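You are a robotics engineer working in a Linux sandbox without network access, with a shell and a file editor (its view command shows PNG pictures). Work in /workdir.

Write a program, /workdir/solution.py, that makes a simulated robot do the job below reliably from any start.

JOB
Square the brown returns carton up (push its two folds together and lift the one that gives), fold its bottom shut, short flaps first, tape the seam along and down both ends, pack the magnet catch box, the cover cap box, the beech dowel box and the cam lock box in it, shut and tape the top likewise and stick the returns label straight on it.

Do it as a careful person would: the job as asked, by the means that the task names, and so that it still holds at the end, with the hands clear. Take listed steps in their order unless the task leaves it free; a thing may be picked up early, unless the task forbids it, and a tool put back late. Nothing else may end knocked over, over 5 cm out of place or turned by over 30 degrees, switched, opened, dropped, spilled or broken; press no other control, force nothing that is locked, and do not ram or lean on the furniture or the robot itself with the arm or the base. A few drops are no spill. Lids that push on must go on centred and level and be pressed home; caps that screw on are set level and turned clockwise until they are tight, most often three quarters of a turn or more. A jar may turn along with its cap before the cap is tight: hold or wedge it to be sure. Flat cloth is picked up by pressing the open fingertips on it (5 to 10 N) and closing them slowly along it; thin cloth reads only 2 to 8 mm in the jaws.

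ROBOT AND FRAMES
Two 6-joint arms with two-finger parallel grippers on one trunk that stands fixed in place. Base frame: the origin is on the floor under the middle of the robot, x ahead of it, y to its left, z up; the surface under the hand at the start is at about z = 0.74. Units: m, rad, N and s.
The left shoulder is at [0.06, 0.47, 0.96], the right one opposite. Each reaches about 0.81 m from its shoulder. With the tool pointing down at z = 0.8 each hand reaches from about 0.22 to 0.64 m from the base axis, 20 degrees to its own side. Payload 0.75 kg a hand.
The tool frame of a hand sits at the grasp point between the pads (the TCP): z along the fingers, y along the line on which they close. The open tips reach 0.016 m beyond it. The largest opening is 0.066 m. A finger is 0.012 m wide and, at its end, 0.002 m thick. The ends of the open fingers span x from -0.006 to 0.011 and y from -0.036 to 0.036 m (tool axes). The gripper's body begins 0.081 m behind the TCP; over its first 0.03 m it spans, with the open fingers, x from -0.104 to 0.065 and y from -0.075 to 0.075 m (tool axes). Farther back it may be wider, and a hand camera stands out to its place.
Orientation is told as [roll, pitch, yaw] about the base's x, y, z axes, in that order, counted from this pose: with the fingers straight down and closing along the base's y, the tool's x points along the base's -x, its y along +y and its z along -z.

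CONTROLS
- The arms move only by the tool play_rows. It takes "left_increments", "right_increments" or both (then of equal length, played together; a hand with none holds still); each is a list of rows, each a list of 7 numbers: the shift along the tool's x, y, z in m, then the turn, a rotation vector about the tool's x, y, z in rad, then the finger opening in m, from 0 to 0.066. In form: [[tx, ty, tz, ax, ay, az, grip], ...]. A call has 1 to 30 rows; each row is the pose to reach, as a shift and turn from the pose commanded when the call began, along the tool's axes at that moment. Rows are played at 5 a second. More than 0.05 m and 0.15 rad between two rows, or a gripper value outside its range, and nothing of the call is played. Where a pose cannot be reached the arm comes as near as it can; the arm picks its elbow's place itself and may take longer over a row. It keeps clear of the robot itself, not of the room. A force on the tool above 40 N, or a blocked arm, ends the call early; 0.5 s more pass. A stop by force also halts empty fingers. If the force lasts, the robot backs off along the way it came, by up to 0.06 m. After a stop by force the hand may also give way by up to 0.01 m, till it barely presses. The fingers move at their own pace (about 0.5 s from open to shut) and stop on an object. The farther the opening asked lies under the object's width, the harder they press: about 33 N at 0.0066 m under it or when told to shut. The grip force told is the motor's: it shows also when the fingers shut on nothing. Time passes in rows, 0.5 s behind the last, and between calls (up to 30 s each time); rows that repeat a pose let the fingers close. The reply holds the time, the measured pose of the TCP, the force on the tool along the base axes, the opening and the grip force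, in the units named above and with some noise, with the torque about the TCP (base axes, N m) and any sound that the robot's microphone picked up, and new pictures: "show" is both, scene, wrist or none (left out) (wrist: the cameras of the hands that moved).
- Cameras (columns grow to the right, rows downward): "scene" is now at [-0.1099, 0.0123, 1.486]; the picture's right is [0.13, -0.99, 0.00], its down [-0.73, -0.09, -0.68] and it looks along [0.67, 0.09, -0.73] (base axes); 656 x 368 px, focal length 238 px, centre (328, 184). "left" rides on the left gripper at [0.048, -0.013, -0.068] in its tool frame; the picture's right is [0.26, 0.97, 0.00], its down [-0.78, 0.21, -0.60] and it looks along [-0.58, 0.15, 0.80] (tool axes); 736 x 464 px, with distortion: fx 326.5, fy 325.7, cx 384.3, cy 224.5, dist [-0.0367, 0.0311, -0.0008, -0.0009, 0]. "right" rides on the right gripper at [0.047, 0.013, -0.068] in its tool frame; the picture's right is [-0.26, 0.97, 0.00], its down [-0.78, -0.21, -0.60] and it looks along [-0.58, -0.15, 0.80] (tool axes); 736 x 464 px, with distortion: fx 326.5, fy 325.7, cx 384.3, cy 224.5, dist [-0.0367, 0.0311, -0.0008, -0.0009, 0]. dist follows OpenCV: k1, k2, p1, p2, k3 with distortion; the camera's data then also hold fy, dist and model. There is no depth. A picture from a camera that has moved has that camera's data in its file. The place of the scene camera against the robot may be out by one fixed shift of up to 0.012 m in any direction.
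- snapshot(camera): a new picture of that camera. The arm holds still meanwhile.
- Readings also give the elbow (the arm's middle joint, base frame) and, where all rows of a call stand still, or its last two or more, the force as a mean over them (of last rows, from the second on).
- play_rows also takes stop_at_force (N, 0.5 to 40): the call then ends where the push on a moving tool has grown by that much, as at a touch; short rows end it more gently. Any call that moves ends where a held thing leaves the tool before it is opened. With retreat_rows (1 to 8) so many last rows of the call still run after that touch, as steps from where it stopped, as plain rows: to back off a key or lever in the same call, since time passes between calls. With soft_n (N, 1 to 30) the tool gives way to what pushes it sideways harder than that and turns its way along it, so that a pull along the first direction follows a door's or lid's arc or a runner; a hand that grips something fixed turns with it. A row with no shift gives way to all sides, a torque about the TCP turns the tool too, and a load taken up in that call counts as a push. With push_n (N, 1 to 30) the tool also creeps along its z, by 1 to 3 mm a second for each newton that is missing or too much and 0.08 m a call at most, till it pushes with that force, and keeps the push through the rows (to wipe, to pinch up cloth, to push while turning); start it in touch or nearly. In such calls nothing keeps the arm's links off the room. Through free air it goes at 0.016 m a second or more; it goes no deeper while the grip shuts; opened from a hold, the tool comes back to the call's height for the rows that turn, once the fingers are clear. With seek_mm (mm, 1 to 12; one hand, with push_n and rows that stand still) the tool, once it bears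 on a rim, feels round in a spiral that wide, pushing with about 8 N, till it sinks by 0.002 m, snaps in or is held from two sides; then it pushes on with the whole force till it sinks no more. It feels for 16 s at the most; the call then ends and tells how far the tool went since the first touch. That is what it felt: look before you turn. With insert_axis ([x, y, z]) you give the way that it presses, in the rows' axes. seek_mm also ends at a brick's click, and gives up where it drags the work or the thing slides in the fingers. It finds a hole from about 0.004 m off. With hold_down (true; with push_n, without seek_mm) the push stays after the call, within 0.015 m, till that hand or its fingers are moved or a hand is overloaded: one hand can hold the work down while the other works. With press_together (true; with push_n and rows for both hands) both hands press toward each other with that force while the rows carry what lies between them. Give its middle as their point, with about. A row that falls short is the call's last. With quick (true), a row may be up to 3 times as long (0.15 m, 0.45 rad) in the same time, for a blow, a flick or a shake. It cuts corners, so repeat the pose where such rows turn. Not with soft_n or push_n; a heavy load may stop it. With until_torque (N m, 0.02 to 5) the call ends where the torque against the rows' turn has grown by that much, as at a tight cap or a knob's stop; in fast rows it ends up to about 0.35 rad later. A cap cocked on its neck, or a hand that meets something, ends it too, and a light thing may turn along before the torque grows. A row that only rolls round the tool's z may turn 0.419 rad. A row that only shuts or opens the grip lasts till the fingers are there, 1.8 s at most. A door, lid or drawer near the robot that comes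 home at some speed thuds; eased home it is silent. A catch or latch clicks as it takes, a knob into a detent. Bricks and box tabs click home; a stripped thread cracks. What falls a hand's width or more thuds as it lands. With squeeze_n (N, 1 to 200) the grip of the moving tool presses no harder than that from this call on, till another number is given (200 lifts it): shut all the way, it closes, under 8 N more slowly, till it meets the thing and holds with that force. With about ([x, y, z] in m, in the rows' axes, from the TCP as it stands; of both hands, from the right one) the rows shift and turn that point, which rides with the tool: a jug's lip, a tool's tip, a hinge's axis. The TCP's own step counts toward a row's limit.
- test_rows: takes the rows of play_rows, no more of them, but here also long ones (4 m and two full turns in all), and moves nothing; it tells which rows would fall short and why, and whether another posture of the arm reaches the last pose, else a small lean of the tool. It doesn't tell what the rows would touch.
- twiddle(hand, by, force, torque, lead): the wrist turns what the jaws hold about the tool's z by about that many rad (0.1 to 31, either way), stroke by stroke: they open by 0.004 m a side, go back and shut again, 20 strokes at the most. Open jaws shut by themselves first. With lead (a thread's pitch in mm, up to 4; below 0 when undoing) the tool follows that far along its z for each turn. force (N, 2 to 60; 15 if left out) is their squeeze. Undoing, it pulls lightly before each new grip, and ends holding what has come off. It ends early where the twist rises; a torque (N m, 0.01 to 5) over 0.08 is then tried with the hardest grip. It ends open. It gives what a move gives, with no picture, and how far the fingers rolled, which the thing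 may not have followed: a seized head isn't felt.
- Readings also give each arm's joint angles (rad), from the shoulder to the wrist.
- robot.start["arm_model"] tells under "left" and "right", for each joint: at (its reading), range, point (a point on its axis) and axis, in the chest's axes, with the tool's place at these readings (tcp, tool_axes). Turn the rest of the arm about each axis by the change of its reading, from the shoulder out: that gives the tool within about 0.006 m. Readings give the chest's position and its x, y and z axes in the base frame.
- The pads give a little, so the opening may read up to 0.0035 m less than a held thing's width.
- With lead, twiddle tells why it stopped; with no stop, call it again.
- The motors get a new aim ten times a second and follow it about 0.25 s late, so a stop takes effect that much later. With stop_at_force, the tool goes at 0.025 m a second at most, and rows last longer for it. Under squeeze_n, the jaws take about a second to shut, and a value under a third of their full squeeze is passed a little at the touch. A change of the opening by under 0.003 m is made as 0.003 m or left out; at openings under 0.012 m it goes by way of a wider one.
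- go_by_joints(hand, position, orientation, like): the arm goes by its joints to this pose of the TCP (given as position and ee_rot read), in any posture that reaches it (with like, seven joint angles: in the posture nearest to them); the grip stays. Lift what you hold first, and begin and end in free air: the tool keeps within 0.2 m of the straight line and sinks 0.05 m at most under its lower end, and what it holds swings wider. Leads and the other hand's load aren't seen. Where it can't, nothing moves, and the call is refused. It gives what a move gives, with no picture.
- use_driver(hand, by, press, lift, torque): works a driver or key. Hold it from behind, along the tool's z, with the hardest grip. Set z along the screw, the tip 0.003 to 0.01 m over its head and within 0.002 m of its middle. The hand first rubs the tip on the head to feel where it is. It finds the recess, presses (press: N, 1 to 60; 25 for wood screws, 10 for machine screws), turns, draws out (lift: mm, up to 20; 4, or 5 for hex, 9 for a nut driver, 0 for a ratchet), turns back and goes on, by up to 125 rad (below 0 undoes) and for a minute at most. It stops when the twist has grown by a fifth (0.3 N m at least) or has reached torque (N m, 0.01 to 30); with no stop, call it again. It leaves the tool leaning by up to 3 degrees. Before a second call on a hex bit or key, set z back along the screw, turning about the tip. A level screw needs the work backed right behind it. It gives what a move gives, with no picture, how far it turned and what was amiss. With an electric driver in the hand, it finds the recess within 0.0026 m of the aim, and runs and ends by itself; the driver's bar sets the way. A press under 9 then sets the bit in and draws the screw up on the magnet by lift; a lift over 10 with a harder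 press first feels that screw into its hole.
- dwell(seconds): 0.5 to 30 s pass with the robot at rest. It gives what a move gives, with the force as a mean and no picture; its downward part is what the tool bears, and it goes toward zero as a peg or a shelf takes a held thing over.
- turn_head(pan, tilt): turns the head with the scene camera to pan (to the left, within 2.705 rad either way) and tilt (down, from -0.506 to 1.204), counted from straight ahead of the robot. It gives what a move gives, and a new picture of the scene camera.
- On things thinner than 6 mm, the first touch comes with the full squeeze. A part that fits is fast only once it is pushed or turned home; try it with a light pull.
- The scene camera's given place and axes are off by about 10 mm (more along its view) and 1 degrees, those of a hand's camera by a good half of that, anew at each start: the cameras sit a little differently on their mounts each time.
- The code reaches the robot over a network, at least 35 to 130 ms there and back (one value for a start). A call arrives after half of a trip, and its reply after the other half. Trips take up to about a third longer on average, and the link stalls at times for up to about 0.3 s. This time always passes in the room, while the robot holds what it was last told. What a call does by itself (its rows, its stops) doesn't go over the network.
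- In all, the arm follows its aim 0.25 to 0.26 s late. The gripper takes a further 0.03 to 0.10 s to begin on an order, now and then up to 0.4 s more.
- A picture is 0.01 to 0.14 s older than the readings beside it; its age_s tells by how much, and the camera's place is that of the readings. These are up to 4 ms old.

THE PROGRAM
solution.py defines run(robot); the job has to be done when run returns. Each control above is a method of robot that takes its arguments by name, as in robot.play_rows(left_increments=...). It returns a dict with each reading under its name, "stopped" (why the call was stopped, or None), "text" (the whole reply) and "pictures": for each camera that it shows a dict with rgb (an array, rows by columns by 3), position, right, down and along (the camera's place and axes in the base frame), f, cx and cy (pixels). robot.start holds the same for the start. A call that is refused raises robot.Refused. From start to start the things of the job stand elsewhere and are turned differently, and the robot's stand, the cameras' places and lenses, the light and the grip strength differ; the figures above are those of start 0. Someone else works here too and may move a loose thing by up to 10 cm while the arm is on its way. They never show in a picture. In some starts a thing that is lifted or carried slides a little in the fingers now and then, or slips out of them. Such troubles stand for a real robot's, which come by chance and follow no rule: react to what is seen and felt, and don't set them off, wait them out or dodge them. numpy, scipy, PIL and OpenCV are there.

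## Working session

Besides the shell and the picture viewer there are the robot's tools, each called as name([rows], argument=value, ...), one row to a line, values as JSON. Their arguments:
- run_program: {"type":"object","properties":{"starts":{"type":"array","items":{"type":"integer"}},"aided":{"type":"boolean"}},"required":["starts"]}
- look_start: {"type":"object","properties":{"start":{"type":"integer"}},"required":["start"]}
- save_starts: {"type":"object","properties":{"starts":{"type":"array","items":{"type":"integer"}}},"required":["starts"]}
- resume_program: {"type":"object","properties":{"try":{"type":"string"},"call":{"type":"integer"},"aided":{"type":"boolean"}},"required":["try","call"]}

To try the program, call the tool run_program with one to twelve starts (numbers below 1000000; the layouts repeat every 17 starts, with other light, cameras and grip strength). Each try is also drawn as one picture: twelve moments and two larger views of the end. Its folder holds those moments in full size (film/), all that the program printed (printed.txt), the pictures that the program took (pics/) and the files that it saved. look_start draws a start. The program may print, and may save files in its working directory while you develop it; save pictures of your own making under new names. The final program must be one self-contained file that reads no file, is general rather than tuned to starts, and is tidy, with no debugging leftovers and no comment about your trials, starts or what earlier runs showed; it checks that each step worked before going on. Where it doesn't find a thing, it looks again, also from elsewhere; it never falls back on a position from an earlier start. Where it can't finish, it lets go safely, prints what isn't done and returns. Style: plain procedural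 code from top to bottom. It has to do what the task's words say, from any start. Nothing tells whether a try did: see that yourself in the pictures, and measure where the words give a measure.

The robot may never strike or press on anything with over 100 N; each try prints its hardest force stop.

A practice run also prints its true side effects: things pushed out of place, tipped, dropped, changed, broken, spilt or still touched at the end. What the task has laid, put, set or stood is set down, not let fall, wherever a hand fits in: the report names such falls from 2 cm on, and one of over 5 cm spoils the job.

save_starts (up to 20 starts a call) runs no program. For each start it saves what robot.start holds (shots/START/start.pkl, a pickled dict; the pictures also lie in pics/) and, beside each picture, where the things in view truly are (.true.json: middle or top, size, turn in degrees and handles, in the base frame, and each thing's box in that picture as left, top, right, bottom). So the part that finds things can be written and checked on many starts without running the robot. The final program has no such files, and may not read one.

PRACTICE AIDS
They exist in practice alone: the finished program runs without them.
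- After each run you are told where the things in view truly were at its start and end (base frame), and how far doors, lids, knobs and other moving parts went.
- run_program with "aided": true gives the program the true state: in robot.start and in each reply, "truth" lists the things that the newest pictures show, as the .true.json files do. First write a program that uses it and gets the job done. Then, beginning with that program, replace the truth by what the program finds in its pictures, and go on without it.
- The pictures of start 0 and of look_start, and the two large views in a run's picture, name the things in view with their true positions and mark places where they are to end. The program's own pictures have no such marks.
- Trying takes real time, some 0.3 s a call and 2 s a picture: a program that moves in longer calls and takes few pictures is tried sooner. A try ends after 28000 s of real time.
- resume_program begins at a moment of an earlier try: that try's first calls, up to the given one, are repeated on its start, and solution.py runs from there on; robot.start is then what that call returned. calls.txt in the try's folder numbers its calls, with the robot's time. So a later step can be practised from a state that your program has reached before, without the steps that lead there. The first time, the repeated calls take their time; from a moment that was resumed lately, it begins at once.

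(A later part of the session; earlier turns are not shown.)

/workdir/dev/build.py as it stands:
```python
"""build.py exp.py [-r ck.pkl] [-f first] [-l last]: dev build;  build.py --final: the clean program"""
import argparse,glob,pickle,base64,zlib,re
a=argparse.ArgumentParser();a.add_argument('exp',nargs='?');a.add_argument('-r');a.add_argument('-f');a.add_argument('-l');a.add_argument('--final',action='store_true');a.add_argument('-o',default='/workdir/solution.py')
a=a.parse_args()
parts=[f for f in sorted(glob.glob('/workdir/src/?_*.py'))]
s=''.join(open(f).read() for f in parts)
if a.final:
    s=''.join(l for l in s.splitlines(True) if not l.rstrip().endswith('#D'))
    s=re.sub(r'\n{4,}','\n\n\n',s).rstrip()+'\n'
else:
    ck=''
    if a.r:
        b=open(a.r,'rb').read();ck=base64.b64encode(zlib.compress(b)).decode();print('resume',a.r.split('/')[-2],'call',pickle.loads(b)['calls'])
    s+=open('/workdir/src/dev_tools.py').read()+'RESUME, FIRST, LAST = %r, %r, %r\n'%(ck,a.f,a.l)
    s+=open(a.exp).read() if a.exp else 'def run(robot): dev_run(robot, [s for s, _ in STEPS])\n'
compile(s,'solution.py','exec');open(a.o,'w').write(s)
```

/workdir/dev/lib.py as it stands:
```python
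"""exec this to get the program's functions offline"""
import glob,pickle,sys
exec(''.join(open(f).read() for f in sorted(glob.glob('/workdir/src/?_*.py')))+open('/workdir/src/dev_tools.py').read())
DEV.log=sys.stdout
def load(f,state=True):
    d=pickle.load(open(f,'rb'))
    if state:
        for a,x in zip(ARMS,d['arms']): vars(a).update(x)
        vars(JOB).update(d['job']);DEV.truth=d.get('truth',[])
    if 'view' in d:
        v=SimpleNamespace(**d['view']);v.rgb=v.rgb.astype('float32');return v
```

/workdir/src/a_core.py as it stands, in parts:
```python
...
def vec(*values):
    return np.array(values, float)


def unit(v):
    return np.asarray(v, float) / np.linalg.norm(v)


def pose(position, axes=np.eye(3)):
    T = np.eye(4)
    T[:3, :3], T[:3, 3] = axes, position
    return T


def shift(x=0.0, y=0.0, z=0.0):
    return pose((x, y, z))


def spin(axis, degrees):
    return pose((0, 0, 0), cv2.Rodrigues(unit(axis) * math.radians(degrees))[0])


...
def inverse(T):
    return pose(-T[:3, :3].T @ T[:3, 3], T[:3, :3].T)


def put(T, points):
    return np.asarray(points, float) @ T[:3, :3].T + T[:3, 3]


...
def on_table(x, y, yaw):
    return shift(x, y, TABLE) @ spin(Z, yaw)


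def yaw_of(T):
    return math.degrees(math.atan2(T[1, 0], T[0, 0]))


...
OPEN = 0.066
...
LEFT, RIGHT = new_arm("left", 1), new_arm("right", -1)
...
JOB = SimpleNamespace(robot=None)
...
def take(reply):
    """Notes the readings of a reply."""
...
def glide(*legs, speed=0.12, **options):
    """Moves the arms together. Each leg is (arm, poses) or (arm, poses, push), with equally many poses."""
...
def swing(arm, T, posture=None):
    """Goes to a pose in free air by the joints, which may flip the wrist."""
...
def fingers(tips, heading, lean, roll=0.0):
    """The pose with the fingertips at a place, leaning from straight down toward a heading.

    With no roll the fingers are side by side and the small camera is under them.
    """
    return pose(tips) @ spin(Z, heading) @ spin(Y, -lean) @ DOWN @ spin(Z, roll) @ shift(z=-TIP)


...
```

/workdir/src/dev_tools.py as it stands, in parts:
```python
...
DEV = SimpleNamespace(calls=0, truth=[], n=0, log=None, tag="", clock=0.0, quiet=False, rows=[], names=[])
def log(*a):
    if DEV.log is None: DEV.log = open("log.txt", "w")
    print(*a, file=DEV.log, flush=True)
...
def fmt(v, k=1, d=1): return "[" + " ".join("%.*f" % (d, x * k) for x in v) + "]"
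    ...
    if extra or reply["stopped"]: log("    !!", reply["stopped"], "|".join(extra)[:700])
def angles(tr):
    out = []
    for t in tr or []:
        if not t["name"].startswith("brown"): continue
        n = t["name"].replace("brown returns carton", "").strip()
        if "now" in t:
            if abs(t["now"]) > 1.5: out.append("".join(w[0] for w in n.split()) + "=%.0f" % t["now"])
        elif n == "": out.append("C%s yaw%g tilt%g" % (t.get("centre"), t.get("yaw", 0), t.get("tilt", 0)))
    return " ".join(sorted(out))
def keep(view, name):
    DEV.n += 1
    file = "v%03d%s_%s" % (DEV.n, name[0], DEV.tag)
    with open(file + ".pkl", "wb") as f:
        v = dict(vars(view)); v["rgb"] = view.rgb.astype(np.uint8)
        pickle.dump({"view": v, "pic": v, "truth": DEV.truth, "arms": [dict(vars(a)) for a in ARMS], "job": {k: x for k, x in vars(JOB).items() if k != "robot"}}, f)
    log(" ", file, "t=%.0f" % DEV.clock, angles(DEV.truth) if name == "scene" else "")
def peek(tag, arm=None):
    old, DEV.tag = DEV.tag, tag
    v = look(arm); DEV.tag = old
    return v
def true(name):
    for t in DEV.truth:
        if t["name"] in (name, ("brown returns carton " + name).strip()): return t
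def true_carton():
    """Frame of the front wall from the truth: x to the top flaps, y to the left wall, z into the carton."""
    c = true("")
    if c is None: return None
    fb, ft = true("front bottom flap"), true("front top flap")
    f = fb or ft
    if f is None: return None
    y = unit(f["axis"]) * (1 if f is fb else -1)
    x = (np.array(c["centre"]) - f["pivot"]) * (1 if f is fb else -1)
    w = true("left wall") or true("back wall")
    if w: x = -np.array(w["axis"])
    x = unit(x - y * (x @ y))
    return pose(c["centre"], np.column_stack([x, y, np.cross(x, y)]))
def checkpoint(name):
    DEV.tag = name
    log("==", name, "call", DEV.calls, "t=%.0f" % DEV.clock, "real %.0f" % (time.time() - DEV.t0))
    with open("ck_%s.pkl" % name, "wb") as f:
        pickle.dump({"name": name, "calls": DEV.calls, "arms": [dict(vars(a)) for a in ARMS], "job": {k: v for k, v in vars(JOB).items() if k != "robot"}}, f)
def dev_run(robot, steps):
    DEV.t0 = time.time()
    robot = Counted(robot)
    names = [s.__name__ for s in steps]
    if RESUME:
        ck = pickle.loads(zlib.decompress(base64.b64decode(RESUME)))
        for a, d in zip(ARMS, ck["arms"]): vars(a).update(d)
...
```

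View /workdir/dev/v.png

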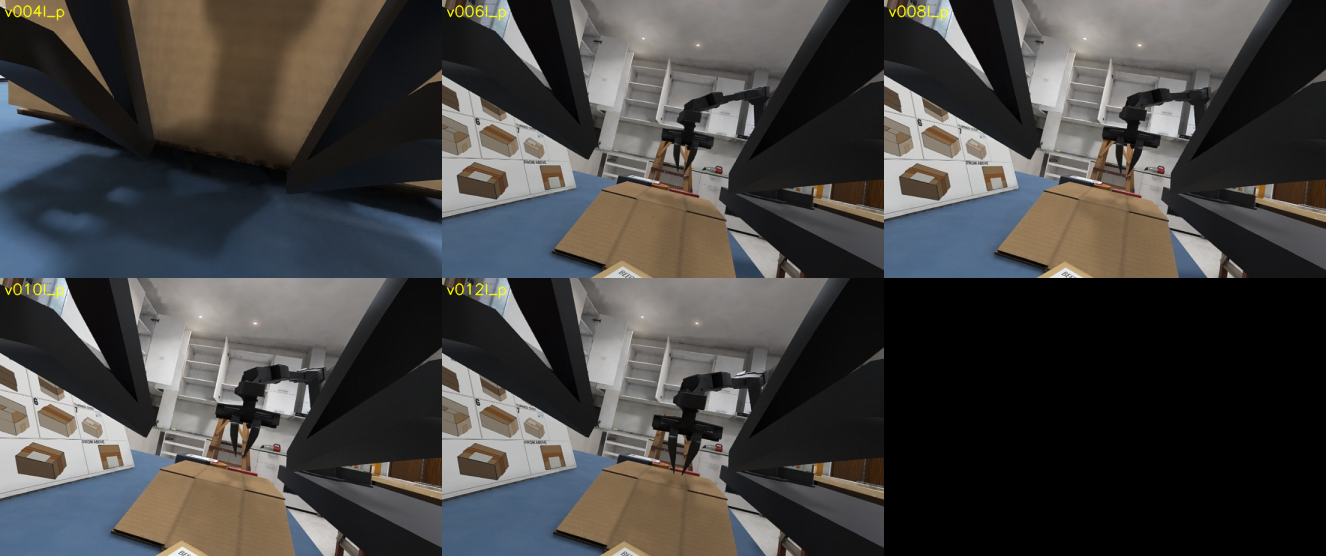

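```bash
cd /workdir; cat > dev/x2.py <<'E'
def span(phi): return math.sqrt(0.21**2 + 0.15**2 + 2 * 0.21 * 0.15 * math.cos(math.radians(phi)))
def gam(phi): f = math.radians(phi); return math.degrees(math.atan2(0.15 * math.sin(f), 0.21 + 0.15 * math.cos(f)))
def cor(p, heading, lean): return fingers(p, heading, lean) @ shift(0.006, 0, 0)
def opened():
    F = JOB.flat; d = F[:3, 1]
    lp = lambda a, z, lean=25: F @ fingers((0, a, z), -90, lean)
    rp = lambda a, z, lean=30: F @ fingers((-0.0, a, z), 90, lean)
    RIGHT.grip = 0.015
    swing(LEFT, lp(0.125, 0.10)); swing(RIGHT, rp(-0.275, 0.10))
    glide((LEFT, [lp(0.118, 0.03), lp(0.116, 0.002)]), (RIGHT, [rp(-0.27, 0.03), rp(-0.268, 0.006)]), speed=0.06)
    glide((LEFT, [lp(0.110, 0.002)]), (RIGHT, [rp(-0.260, 0.006)]), speed=0.02)
    glide((LEFT, [lp(0.110, 0.002)] * 6, -18 * d), (RIGHT, [rp(-0.260, 0.006)] * 6, 18 * d), speed=0.02)
    glide((LEFT, [lp(0.110, 0.002)]), (RIGHT, [rp(-0.258, 0.036)]), speed=0.02); peek("up")
def hold(phi, slope, mid_a, mid_z, ll, rl):
    h = span(phi) / 2 * vec(0, math.cos(math.radians(slope)), -math.sin(math.radians(slope))); m = vec(0, mid_a, mid_z)
    return JOB.flat @ cor(m + h, -90, ll), JOB.flat @ cor(m - h, 90, rl)
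def both(keys, f, n=4, speed=0.05):
    P = [hold(*k) for k in np.linspace(keys[0], keys[1], n + 1)[1:]]
    d = unit(P[-1][0][:3, 3] - P[-1][1][:3, 3])
    glide((LEFT, [p[0] for p in P], -f * d), (RIGHT, [p[1] for p in P], f * d), speed=speed)
def over():
    K = [(14, 6, -0.073, 0.024, 25, 30), (40, 10, -0.075, 0.08, 35, 40), (70, 0, -0.075, 0.14, 50, 50), (100, 0, -0.075, 0.17, 55, 55), (125, 0, -0.075, 0.18, 65, 55), (145, 0, -0.075, 0.18, 80, 55)]
    for k0, k1, f in zip(K, K[1:], (6, 4, 4, 4, 4)):
        both((k0, k1), f); peek("phi%d" % k1[0])
    peek("p", LEFT); peek("p", RIGHT)
    take(JOB.robot.dwell(seconds=3))
    last = K[-1]
    for phi in (125, 110, 100, 90):
        k = (phi, 0, -0.075, 0.21 * math.sin(math.radians(gam(phi))) + 0.015, 55, 55)
        both((last, k), 2); last = k; peek("back%d" % phi)
    k = (90, gam(90), -0.075, 0.082, 35, 35); both((last, k), 2); peek("laid")
    d = JOB.flat[:3, 1]
    glide((LEFT, [LEFT.goal], 0 * d), (RIGHT, [shift(*(-0.08 * d + 0.01 * Z)) @ RIGHT.goal], 0 * d), speed=0.03); peek("free")
    take(JOB.robot.dwell(seconds=10)); peek("later")
def run(robot): dev_run(robot, [calibrate, opened, over])
E
python3 dev/build.py dev/x2.py -r runs/011_start3/ck_sq.pkl -f opened
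```

```text
resume 011_start3 call 47
```

resume_program(try="011_start3", call=47, aided=true)

```text
start 3: the program ran to its end; ended at 110 s after 34 calls; force stops 0; side effects: returns left is still touched; picture: runs/015_start3/film.png
truly, at the start (base frame, m): brown returns carton middle [0.41, 0.005, 0.742], turned -90.0 degrees; magnet catch box middle [0.447, 0.315, 0.767], turned 159.0 degrees; brown returns carton inside top [0.365, 0.005, 0.818], turned -90.0 degrees; cover cap box middle [0.35, 0.353, 0.767], turned 159.0 degrees; beech dowel box middle [0.412, 0.225, 0.767], turned 159.0 degrees; cam lock box middle [0.315, 0.263, 0.767], turned 159.0 degrees; returns label middle [0.514, -0.335, 0.815], turned -90.0 degrees; returns board middle [0.381, 0.289, 0.744], turned 159.0 degrees; brown returns carton back bottom flap middle [0.321, -0.145, 0.751], turned to 0.0 degrees (shut 90.0, open 0.0); brown returns carton front bottom flap middle [0.321, 0.005, 0.742], turned to 0.0 degrees (shut 90.0, open 0.0); brown returns carton back wall middle [0.41, -0.145, 0.751], turned to 178.0 degrees (shut 90.0, open 0.0); brown returns carton left bottom flap middle [0.325, 0.035, 0.748], turned to 0.0 degrees (shut 90.0, open 0.0); brown returns carton left wall middle [0.41, 0.035, 0.748], turned to 2.0 degrees (shut 90.0, open 0.0); brown returns carton back top flap middle [0.499, -0.145, 0.751], turned to 0.0 degrees (shut 90.0, open 0.0); brown returns carton front top flap middle [0.499, 0.005, 0.742], turned to 0.0 degrees (shut 90.0, open 0.0); brown returns carton left top flap middle [0.495, 0.035, 0.748], turned to 0.0 degrees (shut 90.0, open 0.0)
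truly, at the end (base frame, m): magnet catch box middle [0.447, 0.315, 0.767], turned 159.0 degrees; brown returns carton inside top [0.376, 0.01, 0.818], turned -86.0 degrees; cover cap box middle [0.35, 0.353, 0.767], turned 159.0 degrees; beech dowel box middle [0.412, 0.225, 0.767], turned 159.0 degrees; cam lock box middle [0.315, 0.263, 0.767], turned 159.0 degrees; returns label middle [0.514, -0.335, 0.815], turned -90.0 degrees; brown returns carton left wall middle [0.418, 0.043, 0.748], turned to 2.0 degrees (shut 90.0, open 0.0); brown returns carton left bottom flap middle [0.334, 0.037, 0.748], turned to 0.1 degrees (shut 90.0, open 0.0); brown returns carton left top flap middle [0.503, 0.049, 0.748], turned to 0.1 degrees (shut 90.0, open 0.0); brown returns carton front bottom flap middle [0.332, 0.007, 0.742], turned to 0.0 degrees (shut 90.0, open 0.0); brown returns carton back wall middle [0.431, -0.136, 0.751], turned to 178.0 degrees (shut 90.0, open 0.0); brown returns carton back bottom flap middle [0.343, -0.143, 0.751], turned to 0.2 degrees (shut 90.0, open 0.0); label feeder middle [0.54, -0.335, 0.777], turned -90.0 degrees; brown returns carton back top flap middle [0.52, -0.13, 0.751], turned to 0.2 degrees (shut 90.0, open 0.0); brown returns carton right top flap middle [0.518, -0.16, 0.744], turned to -0.0 degrees (shut 90.0, open 0.0); returns board middle [0.381, 0.289, 0.744], turned 159.0 degrees
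truly, parts that move: brown returns carton back bottom flap turns from 90 (shut) to 0 (open) degrees: 0 at the start, 0 to 0.2 on the way, 0.2 at the end; brown returns carton front bottom flap turns from 90 (shut) to 0 (open) degrees: 0 at the start, 0 to 0 on the way, 0 at the end; brown returns carton back wall turns from 90 (shut) to 0 (open) degrees: 178 at the start, 178 to 178 on the way, 178 at the end; brown returns carton left bottom flap turns from 90 (shut) to 0 (open) degrees: 0 at the start, 0 to 0.1 on the way, 0.1 at the end; brown returns carton left wall turns from 90 (shut) to 0 (open) degrees: 2 at the start, 2 to 2 on the way, 2 at the end; brown returns carton back top flap turns from 90 (shut) to 0 (open) degrees: 0 at the start, 0 to 0.2 on the way, 0.2 at the end; brown returns carton front top flap turns from 90 (shut) to 0 (open) degrees: 0 at the start, 0 to 0 on the way, 0 at the end; brown returns carton left top flap turns from 90 (shut) to 0 (open) degrees: 0 at the start, 0 to 0.1 on the way, 0.1 at the end
```

```bash
cd /workdir; dev/lg 015 over| sed 's/ q\[.*//' ; python3 dev/mont.py runs/015*/v*s_{phi70,phi100,phi145,back110,laid,later}.pkl -c 3 -s 1.5 -k 170 50 490 250
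```

```text
== over call 54 t=69 real 17
    55 l p[0.405 0.097 0.793] e[-1.2 -7.1 5.9] r[-0.6 -0.6 -0.7] f[6 -5 -4] w66.0
    55 r p[0.405 -0.235 0.845] e[-3.5 4.6 -0.2] r[0.0 0.2 0.7] f[4 2 -4] w15.0
  v002s_phi40 t=72 C[0.417, 0.019, 0.742] yaw-86 tilt0 bw=178 lw=2 rw=2
    57 l p[0.404 0.082 0.876] e[-2.4 -2.6 0.2] r[0.1 -0.3 -0.7] f[7 -6 -4] w66.0
    57 r p[0.405 -0.219 0.874] e[-3.1 1.6 -0.9] r[-0.1 0.2 0.7] f[1 1 -4] w15.0
  v003s_phi70 t=75 C[0.417, 0.019, 0.742] yaw-86 tilt0 bw=178 lw=2 rw=2
    59 l p[0.402 0.050 0.906] e[-4.8 -3.6 0.6] r[-0.1 0.4 -0.4] f[-4 2 -2] w66.0
    59 r p[0.405 -0.184 0.907] e[-2.6 4.9 1.6] r[0.2 0.1 0.7] f[2 -0 -5] w15.0
  v004s_phi100 t=77 C[0.417, 0.019, 0.742] yaw-86 tilt0 bw=178 lw=2 rw=2
    61 l p[0.402 0.019 0.916] e[-4.9 -2.8 1.8] r[0.0 -0.4 -0.9] f[-6 5 1] w66.0
    61 r p[0.406 -0.156 0.917] e[-1.4 2.7 2.2] r[0.1 -0.5 0.3] f[-5 -3 1] w15.0
  v005s_phi125 t=78 C[0.417, 0.019, 0.742] yaw-86 tilt0 bw=178 lw=2 rw=2
    63 l p[0.403 -0.009 0.917] e[-4.3 -3.1 3.2] r[-0.1 -0.5 -0.7] f[-5 6 3] w66.0
    63 r p[0.406 -0.129 0.918] e[-1.8 3.7 2.7] r[0.1 -0.6 0.5] f[-5 -4 2] w15.0
  v006s_phi145 t=81 C[0.417, 0.019, 0.742] yaw-86 tilt0 bw=178 lw=2 rw=2
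  v007l_p t=81 
  v008r_p t=81 
    68 l p[0.406 0.021 0.898] e[-1.2 -1.9 -0.3] r[-0.1 -0.2 -0.3] f[1 1 -4] w66.0
    68 r p[0.406 -0.157 0.899] e[-1.5 1.8 1.3] r[0.3 -0.1 0.5] f[0 1 3] w15.0
  v009s_back125 t=88 bw=178 lw=2
    70 l p[0.405 0.040 0.891] e[-1.6 -1.9 1.4] r[-0.2 -0.3 -0.4] f[8 -7 -4] w66.0
    70 r p[0.406 -0.177 0.891] e[-1.5 0.9 1.2] r[0.0 0.0 0.4] f[0 2 3] w15.0
  v010s_back110 t=89 bw=178 lw=2
    72 l p[0.405 0.051 0.883] e[-1.9 -2.0 1.7] r[-0.4 -0.3 -0.5] f[6 -5 -4] w66.0
    72 r p[0.406 -0.187 0.882] e[-1.6 2.5 0.7] r[-0.0 -0.4 0.6] f[0 0 3] w15.0
  v011s_back100 t=91 bw=178 lw=2
    74 l p[0.406 0.063 0.874] e[-0.7 -1.7 1.8] r[-0.4 -0.4 -0.6] f[2 -2 2] w66.0
    74 r p[0.407 -0.199 0.874] e[-1.5 1.3 1.4] r[0.1 -0.4 0.5] f[1 0 2] w15.0
  v012s_back90 t=92 bw=178 lw=2
    76 l p[0.408 0.039 0.755] e[1.2 -3.3 11.6] r[-0.8 -0.7 -0.1] f[-7 9 10] w66.0
    76 r p[0.408 -0.176 0.891] e[-0.4 1.7 -2.3] r[-0.3 0.0 0.2] f[-1 -0 -4] w15.0
  v013s_laid t=96 bw=178 lw=2
    78 l p[0.410 0.036 0.756] e[2.6 -5.7 12.3] r[-0.8 -0.7 0.4] f[-5 8 13] w66.0
    78 r p[0.407 -0.258 0.901] e[-1.4 -0.3 -2.7] r[-0.3 0.3 0.4] f[6 2 -3] w15.0
  v014s_free t=100 bw=178 lw=2
  v015s_later t=110 bw=178 lw=2
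== end call 81 t=110 real 74
```

View /workdir/dev/v.png

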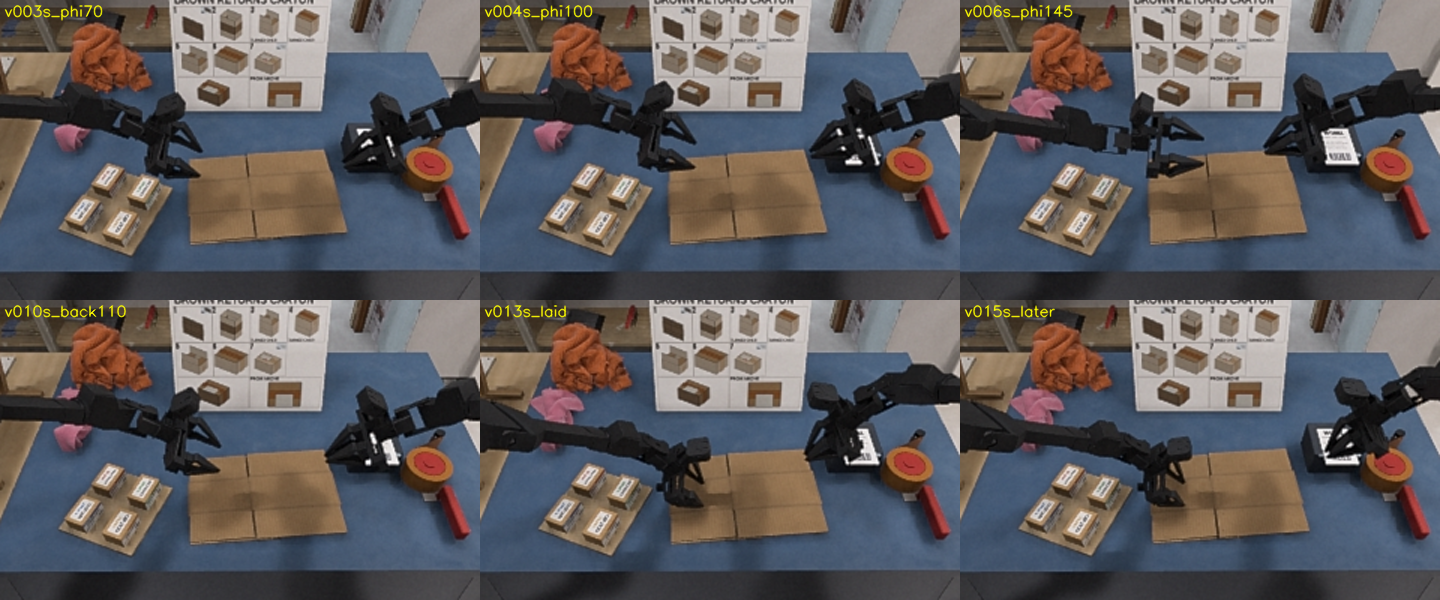

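```bash
cd /workdir; dev/lg 015 | head -16; python3 dev/mont.py runs/013*/v00[23]*.pkl -c 2 -f
```

```text
== opened call 47 t=0 real 0
    48 l p[0.406 0.132 0.841] e[-0.7 -0.2 0.5] r[0.0 -0.0 -0.3] f[-7 6 2] w66.0 q[0.6 0.4 1.8 0.5 0.7 -1.3]
    49 r p[0.410 -0.268 0.842] e[1.0 0.3 2.1] r[-0.2 -0.3 -0.1] f[-5 -2 2] w66.0 q[0.3 0.3 2.0 0.7 0.8 -1.8]
    50 l p[0.407 0.121 0.745] e[0.4 -1.8 3.4] r[-0.1 0.0 -0.4] f[-8 6 6] w66.0 q[0.6 0.7 1.8 0.7 0.5 -1.5]
    50 r p[0.411 -0.261 0.748] e[2.1 0.4 2.0] r[-0.1 -0.3 0.3] f[-5 -2 4] w15.0 q[0.3 0.5 2.0 1.0 0.6 -2.1]
    51 l p[0.407 0.119 0.745] e[0.7 2.2 3.1] r[0.4 -0.2 -0.5] f[-8 10 7] w66.0 q[0.6 0.7 1.8 0.7 0.5 -1.5]
    51 r p[0.412 -0.253 0.748] e[3.4 -0.0 1.8] r[0.1 -0.4 -0.6] f[-5 -2 4] w15.0 q[0.3 0.5 2.0 1.0 0.6 -2.1]
    52 l p[0.407 0.110 0.749] e[0.8 -7.4 7.0] r[-0.4 -0.8 -1.3] f[-5 19 7] w66.0 q[0.7 0.7 1.7 0.7 0.5 -1.5]
    52 r p[0.412 -0.249 0.749] e[3.6 4.3 2.7] r[0.0 -0.8 0.3] f[-4 -16 3] w15.0 q[0.3 0.5 2.0 1.0 0.6 -2.1]
    53 l p[0.408 0.110 0.749] e[1.5 -7.4 7.3] r[-0.3 -1.0 -1.5] f[-5 19 7] w66.0 q[0.7 0.7 1.7 0.7 0.5 -1.5]
    53 r p[0.408 -0.247 0.778] e[-0.3 3.9 2.1] r[0.1 -0.4 1.1] f[4 -14 -5] w15.0 q[0.3 0.5 2.0 0.9 0.7 -2.0]
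  v001s_up t=69 C[0.412, 0.007, 0.75] yaw-89 tilt5 bw=178 lw=2 rw=2
== over call 54 t=69 real 17
    55 l p[0.405 0.097 0.793] e[-1.2 -7.1 5.9] r[-0.6 -0.6 -0.7] f[6 -5 -4] w66.0 q[0.6 0.6 1.8 1.0 0.6 -1.7]
    55 r p[0.405 -0.235 0.845] e[-3.5 4.6 -0.2] r[0.0 0.2 0.7] f[4 2 -4] w15.0 q[0.3 0.3 2.1 1.0 0.8 -2.0]
  v002s_phi40 t=72 C[0.417, 0.019, 0.742] yaw-86 tilt0 bw=178 lw=2 rw=2
```

View /workdir/dev/v.png

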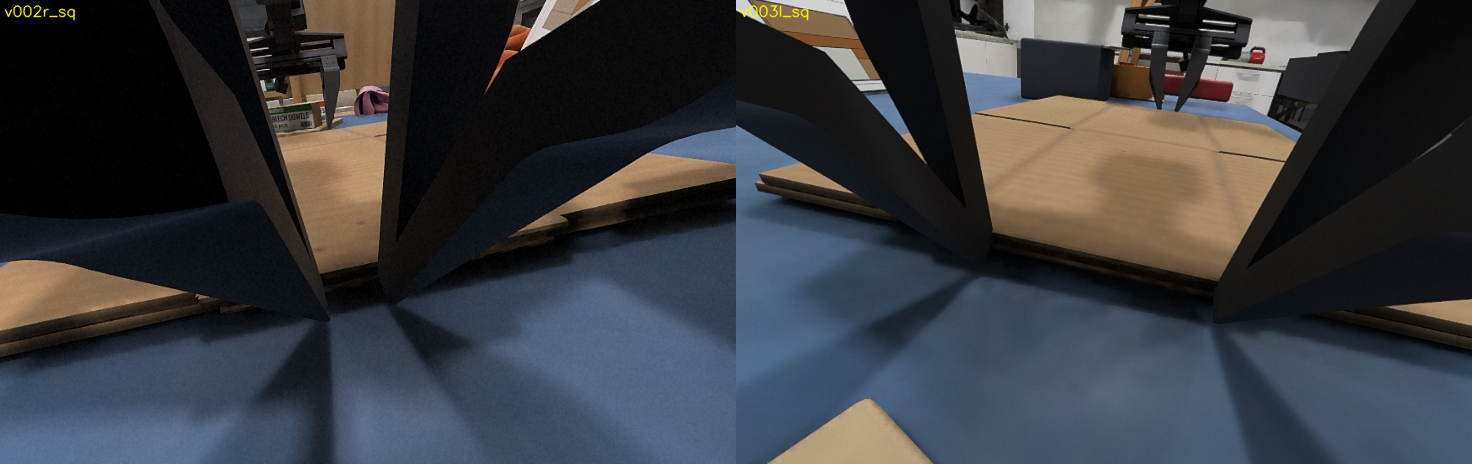

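```bash
cd /workdir; cat > dev/x3.py <<'E'
def now():
    w = true("left wall") or true("right wall")
    return w["now"] if w else 180 - true("back wall")["now"]
def edge(p, heading, lean, roll, w):
    """p: where the leading upper corner is in plan, with the lowest corner at p's height."""
    s, c = math.sin(math.radians(lean)), math.cos(math.radians(lean))
    half = 0.006 if roll == 0 else w / 2 + 0.002
    return fingers(np.array(p) + half * s * Z - half * c * spin(Z, heading)[:3, 0], heading, lean, roll)
def sq():
    F0 = F = JOB.flat; w0 = None; DEV.quiet = True
    for n, (ll, lr, lw, rl, rr, rw) in enumerate(TRIALS):
        peek("off"); w = true("left wall"); w0 = w0 or w
        place = lambda w: on_table(*w["centre"][:2], math.degrees(math.atan2(-w["axis"][1], -w["axis"][0])))
        F = place(w) @ inverse(place(w0)) @ F0; d = F[:3, 1]; first = now()
        lp = lambda a, z: F @ edge((0, a, z), -90, ll, lr, lw)
        rp = lambda a, z: F @ edge((-0.015, a, z), 90, rl, rr, rw)
        RIGHT.grip = rw; LEFT.grip = lw
        swing(LEFT, lp(0.12, 0.08)); swing(RIGHT, rp(-0.27, 0.08))
        glide((LEFT, [lp(0.113, 0.03), lp(0.111, 0)]), (RIGHT, [rp(-0.265, 0.03), rp(-0.261, 0)]), speed=0.06)
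        glide((LEFT, [lp(0.105, 0)], -3 * Z), (RIGHT, [rp(-0.255, 0)], -3 * Z), speed=0.02)
        glide((LEFT, [lp(0.105, 0)] * 4, -4 * Z - 12 * d), (RIGHT, [rp(-0.255, 0)] * 4, -3 * Z + 12 * d))
        glide((LEFT, [lp(0.105, 0)] * 3), (RIGHT, [rp(-0.255, 0.011)] * 3, 12 * d), speed=0.03)
        res = []
        for f in (12, 19, 27):
            if f > 12: glide((LEFT, [LEFT.goal] * 3, -5 * Z - f * d), (RIGHT, [RIGHT.goal] * 3, f * d))
            peek("f%d" % f); res.append(now())
            if now() > 4.5: break
        log("TRIAL", (ll, lr, lw, rl, rr, rw), first, res)
        glide((LEFT, [lp(0.105, 0)] * 2, 0 * d), (RIGHT, [rp(-0.255, 0.002)] * 2, 0 * d), speed=0.04)
        glide((LEFT, [lp(0.12, 0.01), lp(0.12, 0.08)]), (RIGHT, [rp(-0.27, 0.01), rp(-0.27, 0.08)]))
TRIALS = [(25, 0, OPEN, 30, 0, 0.015), (25, 0, OPEN, 40, 0, 0.015), (30, 0, OPEN, 40, 0, 0.015), (22, 0, OPEN, 40, 0, 0.015), (25, 0, OPEN, 45, 0, 0.015),
          (30, -90, 0, 40, 0, 0.015), (38, -90, 0, 40, 0, 0.015), (30, -90, 0, 30, 0, 0.015), (30, -90, 0, 30, 90, 0.014), (38, -90, 0, 35, 90, 0.012), (25, 0, OPEN, 30, 90, 0.014), (25, 0, OPEN, 30, 90, 0.018)]
def run(robot): dev_run(robot, [calibrate, sq])
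E
python3 dev/build.py dev/x3.py -r runs/011_start3/ck_sq.pkl
```

```text
resume 011_start3 call 47
```

resume_program(try="011_start3", call=47, aided=true)

```text
start 3: the program ran to its end; ended at 58 s after 1 calls; force stops 0; side effects: none; picture: runs/016_start3/film.png
truly, at the start (base frame, m): brown returns carton middle [0.41, 0.005, 0.742], turned -90.0 degrees; magnet catch box middle [0.447, 0.315, 0.767], turned 159.0 degrees; brown returns carton inside top [0.365, 0.005, 0.818], turned -90.0 degrees; cover cap box middle [0.35, 0.353, 0.767], turned 159.0 degrees; beech dowel box middle [0.412, 0.225, 0.767], turned 159.0 degrees; cam lock box middle [0.315, 0.263, 0.767], turned 159.0 degrees; returns label middle [0.514, -0.335, 0.815], turned -90.0 degrees; returns board middle [0.381, 0.289, 0.744], turned 159.0 degrees; brown returns carton back bottom flap middle [0.321, -0.145, 0.751], turned to 0.0 degrees (shut 90.0, open 0.0); brown returns carton front bottom flap middle [0.321, 0.005, 0.742], turned to 0.0 degrees (shut 90.0, open 0.0); brown returns carton back wall middle [0.41, -0.145, 0.751], turned to 178.0 degrees (shut 90.0, open 0.0); brown returns carton left bottom flap middle [0.325, 0.035, 0.748], turned to 0.0 degrees (shut 90.0, open 0.0); brown returns carton left wall middle [0.41, 0.035, 0.748], turned to 2.0 degrees (shut 90.0, open 0.0); brown returns carton back top flap middle [0.499, -0.145, 0.751], turned to 0.0 degrees (shut 90.0, open 0.0); brown returns carton front top flap middle [0.499, 0.005, 0.742], turned to 0.0 degrees (shut 90.0, open 0.0); brown returns carton left top flap middle [0.495, 0.035, 0.748], turned to 0.0 degrees (shut 90.0, open 0.0)
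truly, at the end (base frame, m): brown returns carton middle [0.41, 0.005, 0.742], turned -90.0 degrees; magnet catch box middle [0.447, 0.315, 0.767], turned 159.0 degrees; brown returns carton inside top [0.365, 0.005, 0.818], turned -90.0 degrees; cover cap box middle [0.35, 0.353, 0.767], turned 159.0 degrees; beech dowel box middle [0.412, 0.225, 0.767], turned 159.0 degrees; cam lock box middle [0.315, 0.263, 0.767], turned 159.0 degrees; returns label middle [0.514, -0.335, 0.815], turned -90.0 degrees; red tape gun middle [0.439, -0.47, 0.769], turned 0.0 degrees; returns board middle [0.381, 0.289, 0.744], turned 159.0 degrees; label feeder middle [0.54, -0.335, 0.777], turned -90.0 degrees; brown returns carton right bottom flap middle [0.325, -0.175, 0.744], turned to -0.0 degrees (shut 90.0, open 0.0); brown returns carton back bottom flap middle [0.321, -0.145, 0.751], turned to 0.0 degrees (shut 90.0, open 0.0); brown returns carton right wall middle [0.41, -0.175, 0.744], turned to 2.0 degrees (shut 90.0, open 0.0)
truly, parts that move: brown returns carton back bottom flap turns from 90 (shut) to 0 (open) degrees: 0 at the start, 0 to 0 on the way, 0 at the end; brown returns carton front bottom flap turns from 90 (shut) to 0 (open) degrees: 0 at the start, 0 to 0 on the way, 0 at the end; brown returns carton back wall turns from 90 (shut) to 0 (open) degrees: 178 at the start, 178 to 178 on the way, 178 at the end; brown returns carton left bottom flap turns from 90 (shut) to 0 (open) degrees: 0 at the start, 0 to 0 on the way, 0 at the end; brown returns carton left wall turns from 90 (shut) to 0 (open) degrees: 2 at the start, 2 to 2 on the way, 2 at the end; brown returns carton back top flap turns from 90 (shut) to 0 (open) degrees: 0 at the start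, 0 to 0 on the way, 0 at the end; brown returns carton front top flap turns from 90 (shut) to 0 (open) degrees: 0 at the start, 0 to 0 on the way, 0 at the end; brown returns carton left top flap turns from 90 (shut) to 0 (open) degrees: 0 at the start, 0 to 0 on the way, 0 at the end
Traceback (most recent call last):
  File "solution.py", line 661, in dev_run
    s()
    ~^^
  File "solution.py", line 681, in sq
    F = place(w) @ inverse(place(w0)) @ F0; d = F[:3, 1]; first = now()
        ~~~~~^^^
  File "solution.py", line 680, in <lambda>
    place = lambda w: on_table(*w["centre"][:2], math.degrees(math.atan2(-w["axis"][1], -w["axis"][0])))
                                ~^^^^^^^^^^
TypeError: 'NoneType' object is not subscriptable
```

```bash
cd /workdir; dev/lg 016 | grep -B3 -E 'TRIAL|!!|Error' | grep -v '^--' | sed 's/ q\[.*//'
```

```text
  File "solution.py", line 680, in <lambda>
    place = lambda w: on_table(*w["centre"][:2], math.degrees(math.atan2(-w["axis"][1], -w["axis"][0])))
                                ~^^^^^^^^^^
TypeError: 'NoneType' object is not subscriptable
```

```bash
cd /workdir; python3 - <<'E'
s=open('/workdir/src/dev_tools.py').read()
a=s.index("def true_carton():");b=s.index("def checkpoint(")
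s=s[:a]+'''def true_carton():
    """Tube frame (x to the left wall, y to the back wall, z to the top), wall angle, flap angles."""
    w = true("left wall") or true("right wall")
    phi = w["now"] if w else (180 - true("back wall")["now"] if true("back wall") else 90)
    s = vec(-math.cos(math.radians(phi)), math.sin(math.radians(phi)), 0); n = vec(s[1], -s[0], 0)
    mid = {"front": (-0.075 * s, -Y, 0.0505), "back": (0.075 * s, Y, 0.0505), "left": (0.105 * X, n, 0.047), "right": (-0.105 * X, -n, 0.047)}
    A, B, flaps = [], [], {}
    for k, (c, out, h) in mid.items():
        t = true("" if k == "front" else k + " wall")
        if t and "centre" in t: A.append(c + 0.002 * out); B.append(t["centre"])
        for e, sg in (("top", 1), ("bottom", -1)):
            t = true("%s %s flap" % (k, e))
            if t:
                p = c + 0.002 * out + sg * h * Z; f = math.radians(t["now"]); flaps[k[0] + e[0]] = t["now"]
                A += [p, p + 0.038 * (sg * math.cos(f) * Z - math.sin(f) * out)]; B += [t["pivot"], t["centre"]]
    if len(A) < 4: return None, phi, flaps
    A, B = np.array(A), np.array(B, float)
    u, _, vt = np.linalg.svd((B - B.mean(0)).T @ (A - A.mean(0))); R = u @ np.diag([1, 1, np.linalg.det(u @ vt)]) @ vt
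    return pose(B.mean(0) - R @ A.mean(0), R), phi, flaps
def true_flat():
    K, phi, _ = true_carton()
    c = put(K, 0.075 * vec(math.cos(math.radians(phi)), -math.sin(math.radians(phi)), 0))
    return on_table(c[0], c[1], yaw_of(K) - 90)
'''+s[b:]
a=s.index("def angles(tr):");b=s.index("def keep(")
s=s[:a]+'''def angles(tr):
    K, phi, flaps = true_carton()
    where = "" if K is None else "K%s x%s z%s" % (fmt(K[:3, 3], 1, 3), fmt(K[:3, 0], 1, 2), fmt(K[:3, 2], 1, 2))
    return "%s phi=%.1f " % (where, phi) + " ".join("%s=%.0f" % kv for kv in sorted(flaps.items()) if abs(kv[1]) > 1.5)
'''+s[b:]
open('/workdir/src/dev_tools.py','w').write(s)
s=open('/workdir/dev/x3.py').read()
s=s.replace('''w = true("left wall"); w0 = w0 or w
''','''w = true_flat(); w0 = w if w0 is None else w0
''').replace('''        place = lambda w: on_table(*w["centre"][:2], math.degrees(math.atan2(-w["axis"][1], -w["axis"][0])))
''','').replace("place(w) @ inverse(place(w0))","w @ inverse(w0)")
open('/workdir/dev/x3.py','w').write(s)
E
python3 - <<'E'
exec(open('/workdir/dev/lib.py').read())
for f in sorted(glob.glob('/workdir/runs/014*/v*s_*.pkl'))[:4]+['/workdir/runs/016_start3/v001s_off.pkl']:
    load(f);print(len(DEV.truth),angles(0),true_flat()[:3,3].round(3),yaw_of(true_flat()))
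E
python3 dev/build.py dev/x3.py -r runs/011_start3/ck_sq.pkl
```

```text
16 K[0.409 -0.068 0.763] x[0.02 1.00 0.01] z[1.00 -0.02 0.02] phi=14.2  [0.412 0.005 0.74 ] -1.4105289178348954
16 K[0.411 -0.055 0.818] x[0.01 1.00 0.04] z[1.00 -0.01 0.02] phi=67.5  [ 0.413 -0.024  0.74 ] -0.6065428504209649
16 K[0.413 -0.041 0.822] x[0.01 1.00 0.05] z[1.00 -0.01 -0.00] phi=80.3  [ 0.413 -0.024  0.74 ] -0.8140472137449989
16 K[0.417 -0.029 0.776] x[-0.00 1.00 0.00] z[1.00 0.00 -0.00] phi=25.7  [0.417 0.038 0.74 ] 0.0824978374310632
13 K[0.410 -0.070 0.746] x[0.00 1.00 0.00] z[1.00 -0.00 -0.00] phi=2.0  [0.41  0.005 0.74 ] -0.013603125523403035
resume 011_start3 call 47
```

resume_program(try="011_start3", call=47, aided=true)

```text
start 3: the program ran to its end; ended at 237 s after 168 calls; force stops 35, the hardest at 65 N; side effects: none; picture: runs/017_start3/film.png
truly, at the start (base frame, m): brown returns carton middle [0.41, 0.005, 0.742], turned -90.0 degrees; magnet catch box middle [0.447, 0.315, 0.767], turned 159.0 degrees; brown returns carton inside top [0.365, 0.005, 0.818], turned -90.0 degrees; cover cap box middle [0.35, 0.353, 0.767], turned 159.0 degrees; beech dowel box middle [0.412, 0.225, 0.767], turned 159.0 degrees; cam lock box middle [0.315, 0.263, 0.767], turned 159.0 degrees; returns label middle [0.514, -0.335, 0.815], turned -90.0 degrees; returns board middle [0.381, 0.289, 0.744], turned 159.0 degrees; brown returns carton back bottom flap middle [0.321, -0.145, 0.751], turned to 0.0 degrees (shut 90.0, open 0.0); brown returns carton front bottom flap middle [0.321, 0.005, 0.742], turned to 0.0 degrees (shut 90.0, open 0.0); brown returns carton back wall middle [0.41, -0.145, 0.751], turned to 178.0 degrees (shut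 90.0, open 0.0); brown returns carton left bottom flap middle [0.325, 0.035, 0.748], turned to 0.0 degrees (shut 90.0, open 0.0); brown returns carton left wall middle [0.41, 0.035, 0.748], turned to 2.0 degrees (shut 90.0, open 0.0); brown returns carton back top flap middle [0.499, -0.145, 0.751], turned to 0.0 degrees (shut 90.0, open 0.0); brown returns carton front top flap middle [0.499, 0.005, 0.742], turned to 0.0 degrees (shut 90.0, open 0.0); brown returns carton left top flap middle [0.495, 0.035, 0.748], turned to 0.0 degrees (shut 90.0, open 0.0)
truly, at the end (base frame, m): brown returns carton middle [0.374, -0.026, 0.742], turned -66.0 degrees; magnet catch box middle [0.447, 0.315, 0.767], turned 159.0 degrees; brown returns carton inside top [0.334, -0.044, 0.818], turned -66.0 degrees; cover cap box middle [0.35, 0.353, 0.767], turned 159.0 degrees; beech dowel box middle [0.412, 0.225, 0.767], turned 159.0 degrees; cam lock box middle [0.315, 0.263, 0.767], turned 159.0 degrees; returns label middle [0.524, -0.372, 0.815], turned -73.0 degrees; label feeder middle [0.548, -0.364, 0.777], turned -73.0 degrees; brown returns carton left wall middle [0.362, 0.001, 0.748], turned to 2.0 degrees (shut 90.0, open 0.0); brown returns carton right wall middle [0.447, -0.191, 0.744], turned to 2.0 degrees (shut 90.0, open 0.0); brown returns carton right bottom flap middle [0.369, -0.225, 0.745], turned to 0.2 degrees (shut 90.0, open 0.0); brown returns carton left bottom flap middle [0.284, -0.033, 0.748], turned to 0.0 degrees (shut 90.0, open 0.0); brown returns carton left top flap middle [0.44, 0.035, 0.749], turned to -0.8 degrees (shut 90.0, open 0.0); brown returns carton back wall middle [0.435, -0.164, 0.751], turned to 178.0 degrees (shut 90.0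, open 0.0); brown returns carton right top flap middle [0.524, -0.157, 0.744], turned to 0.0 degrees (shut 90.0, open 0.0); brown returns carton back bottom flap middle [0.353, -0.199, 0.751], turned to 0.1 degrees (shut 90.0, open 0.0)
truly, parts that move: brown returns carton back bottom flap turns from 90 (shut) to 0 (open) degrees: 0 at the start, -0.1 to 0.1 on the way, 0.1 at the end; brown returns carton front bottom flap turns from 90 (shut) to 0 (open) degrees: 0 at the start, 0 to 0.6 on the way, 0.3 at the end; brown returns carton back wall turns from 90 (shut) to 0 (open) degrees: 178 at the start, 175.6 to 178 on the way, 178 at the end; brown returns carton left bottom flap turns from 90 (shut) to 0 (open) degrees: 0 at the start, -0.1 to 0.1 on the way, 0 at the end; brown returns carton left wall turns from 90 (shut) to 0 (open) degrees: 2 at the start, 2 to 4.4 on the way, 2 at the end; brown returns carton back top flap turns from 90 (shut) to 0 (open) degrees: 0 at the start, -0.3 to 0.1 on the way, 0.1 at the end; brown returns carton front top flap turns from 90 (shut) to 0 (open) degrees: 0 at the start, -0.1 to 0.8 on the way, 0.8 at the end; brown returns carton left top flap turns from 90 (shut) to 0 (open) degrees: 0 at the start, -0.8 to 0 on the way, -0.8 at the end
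```

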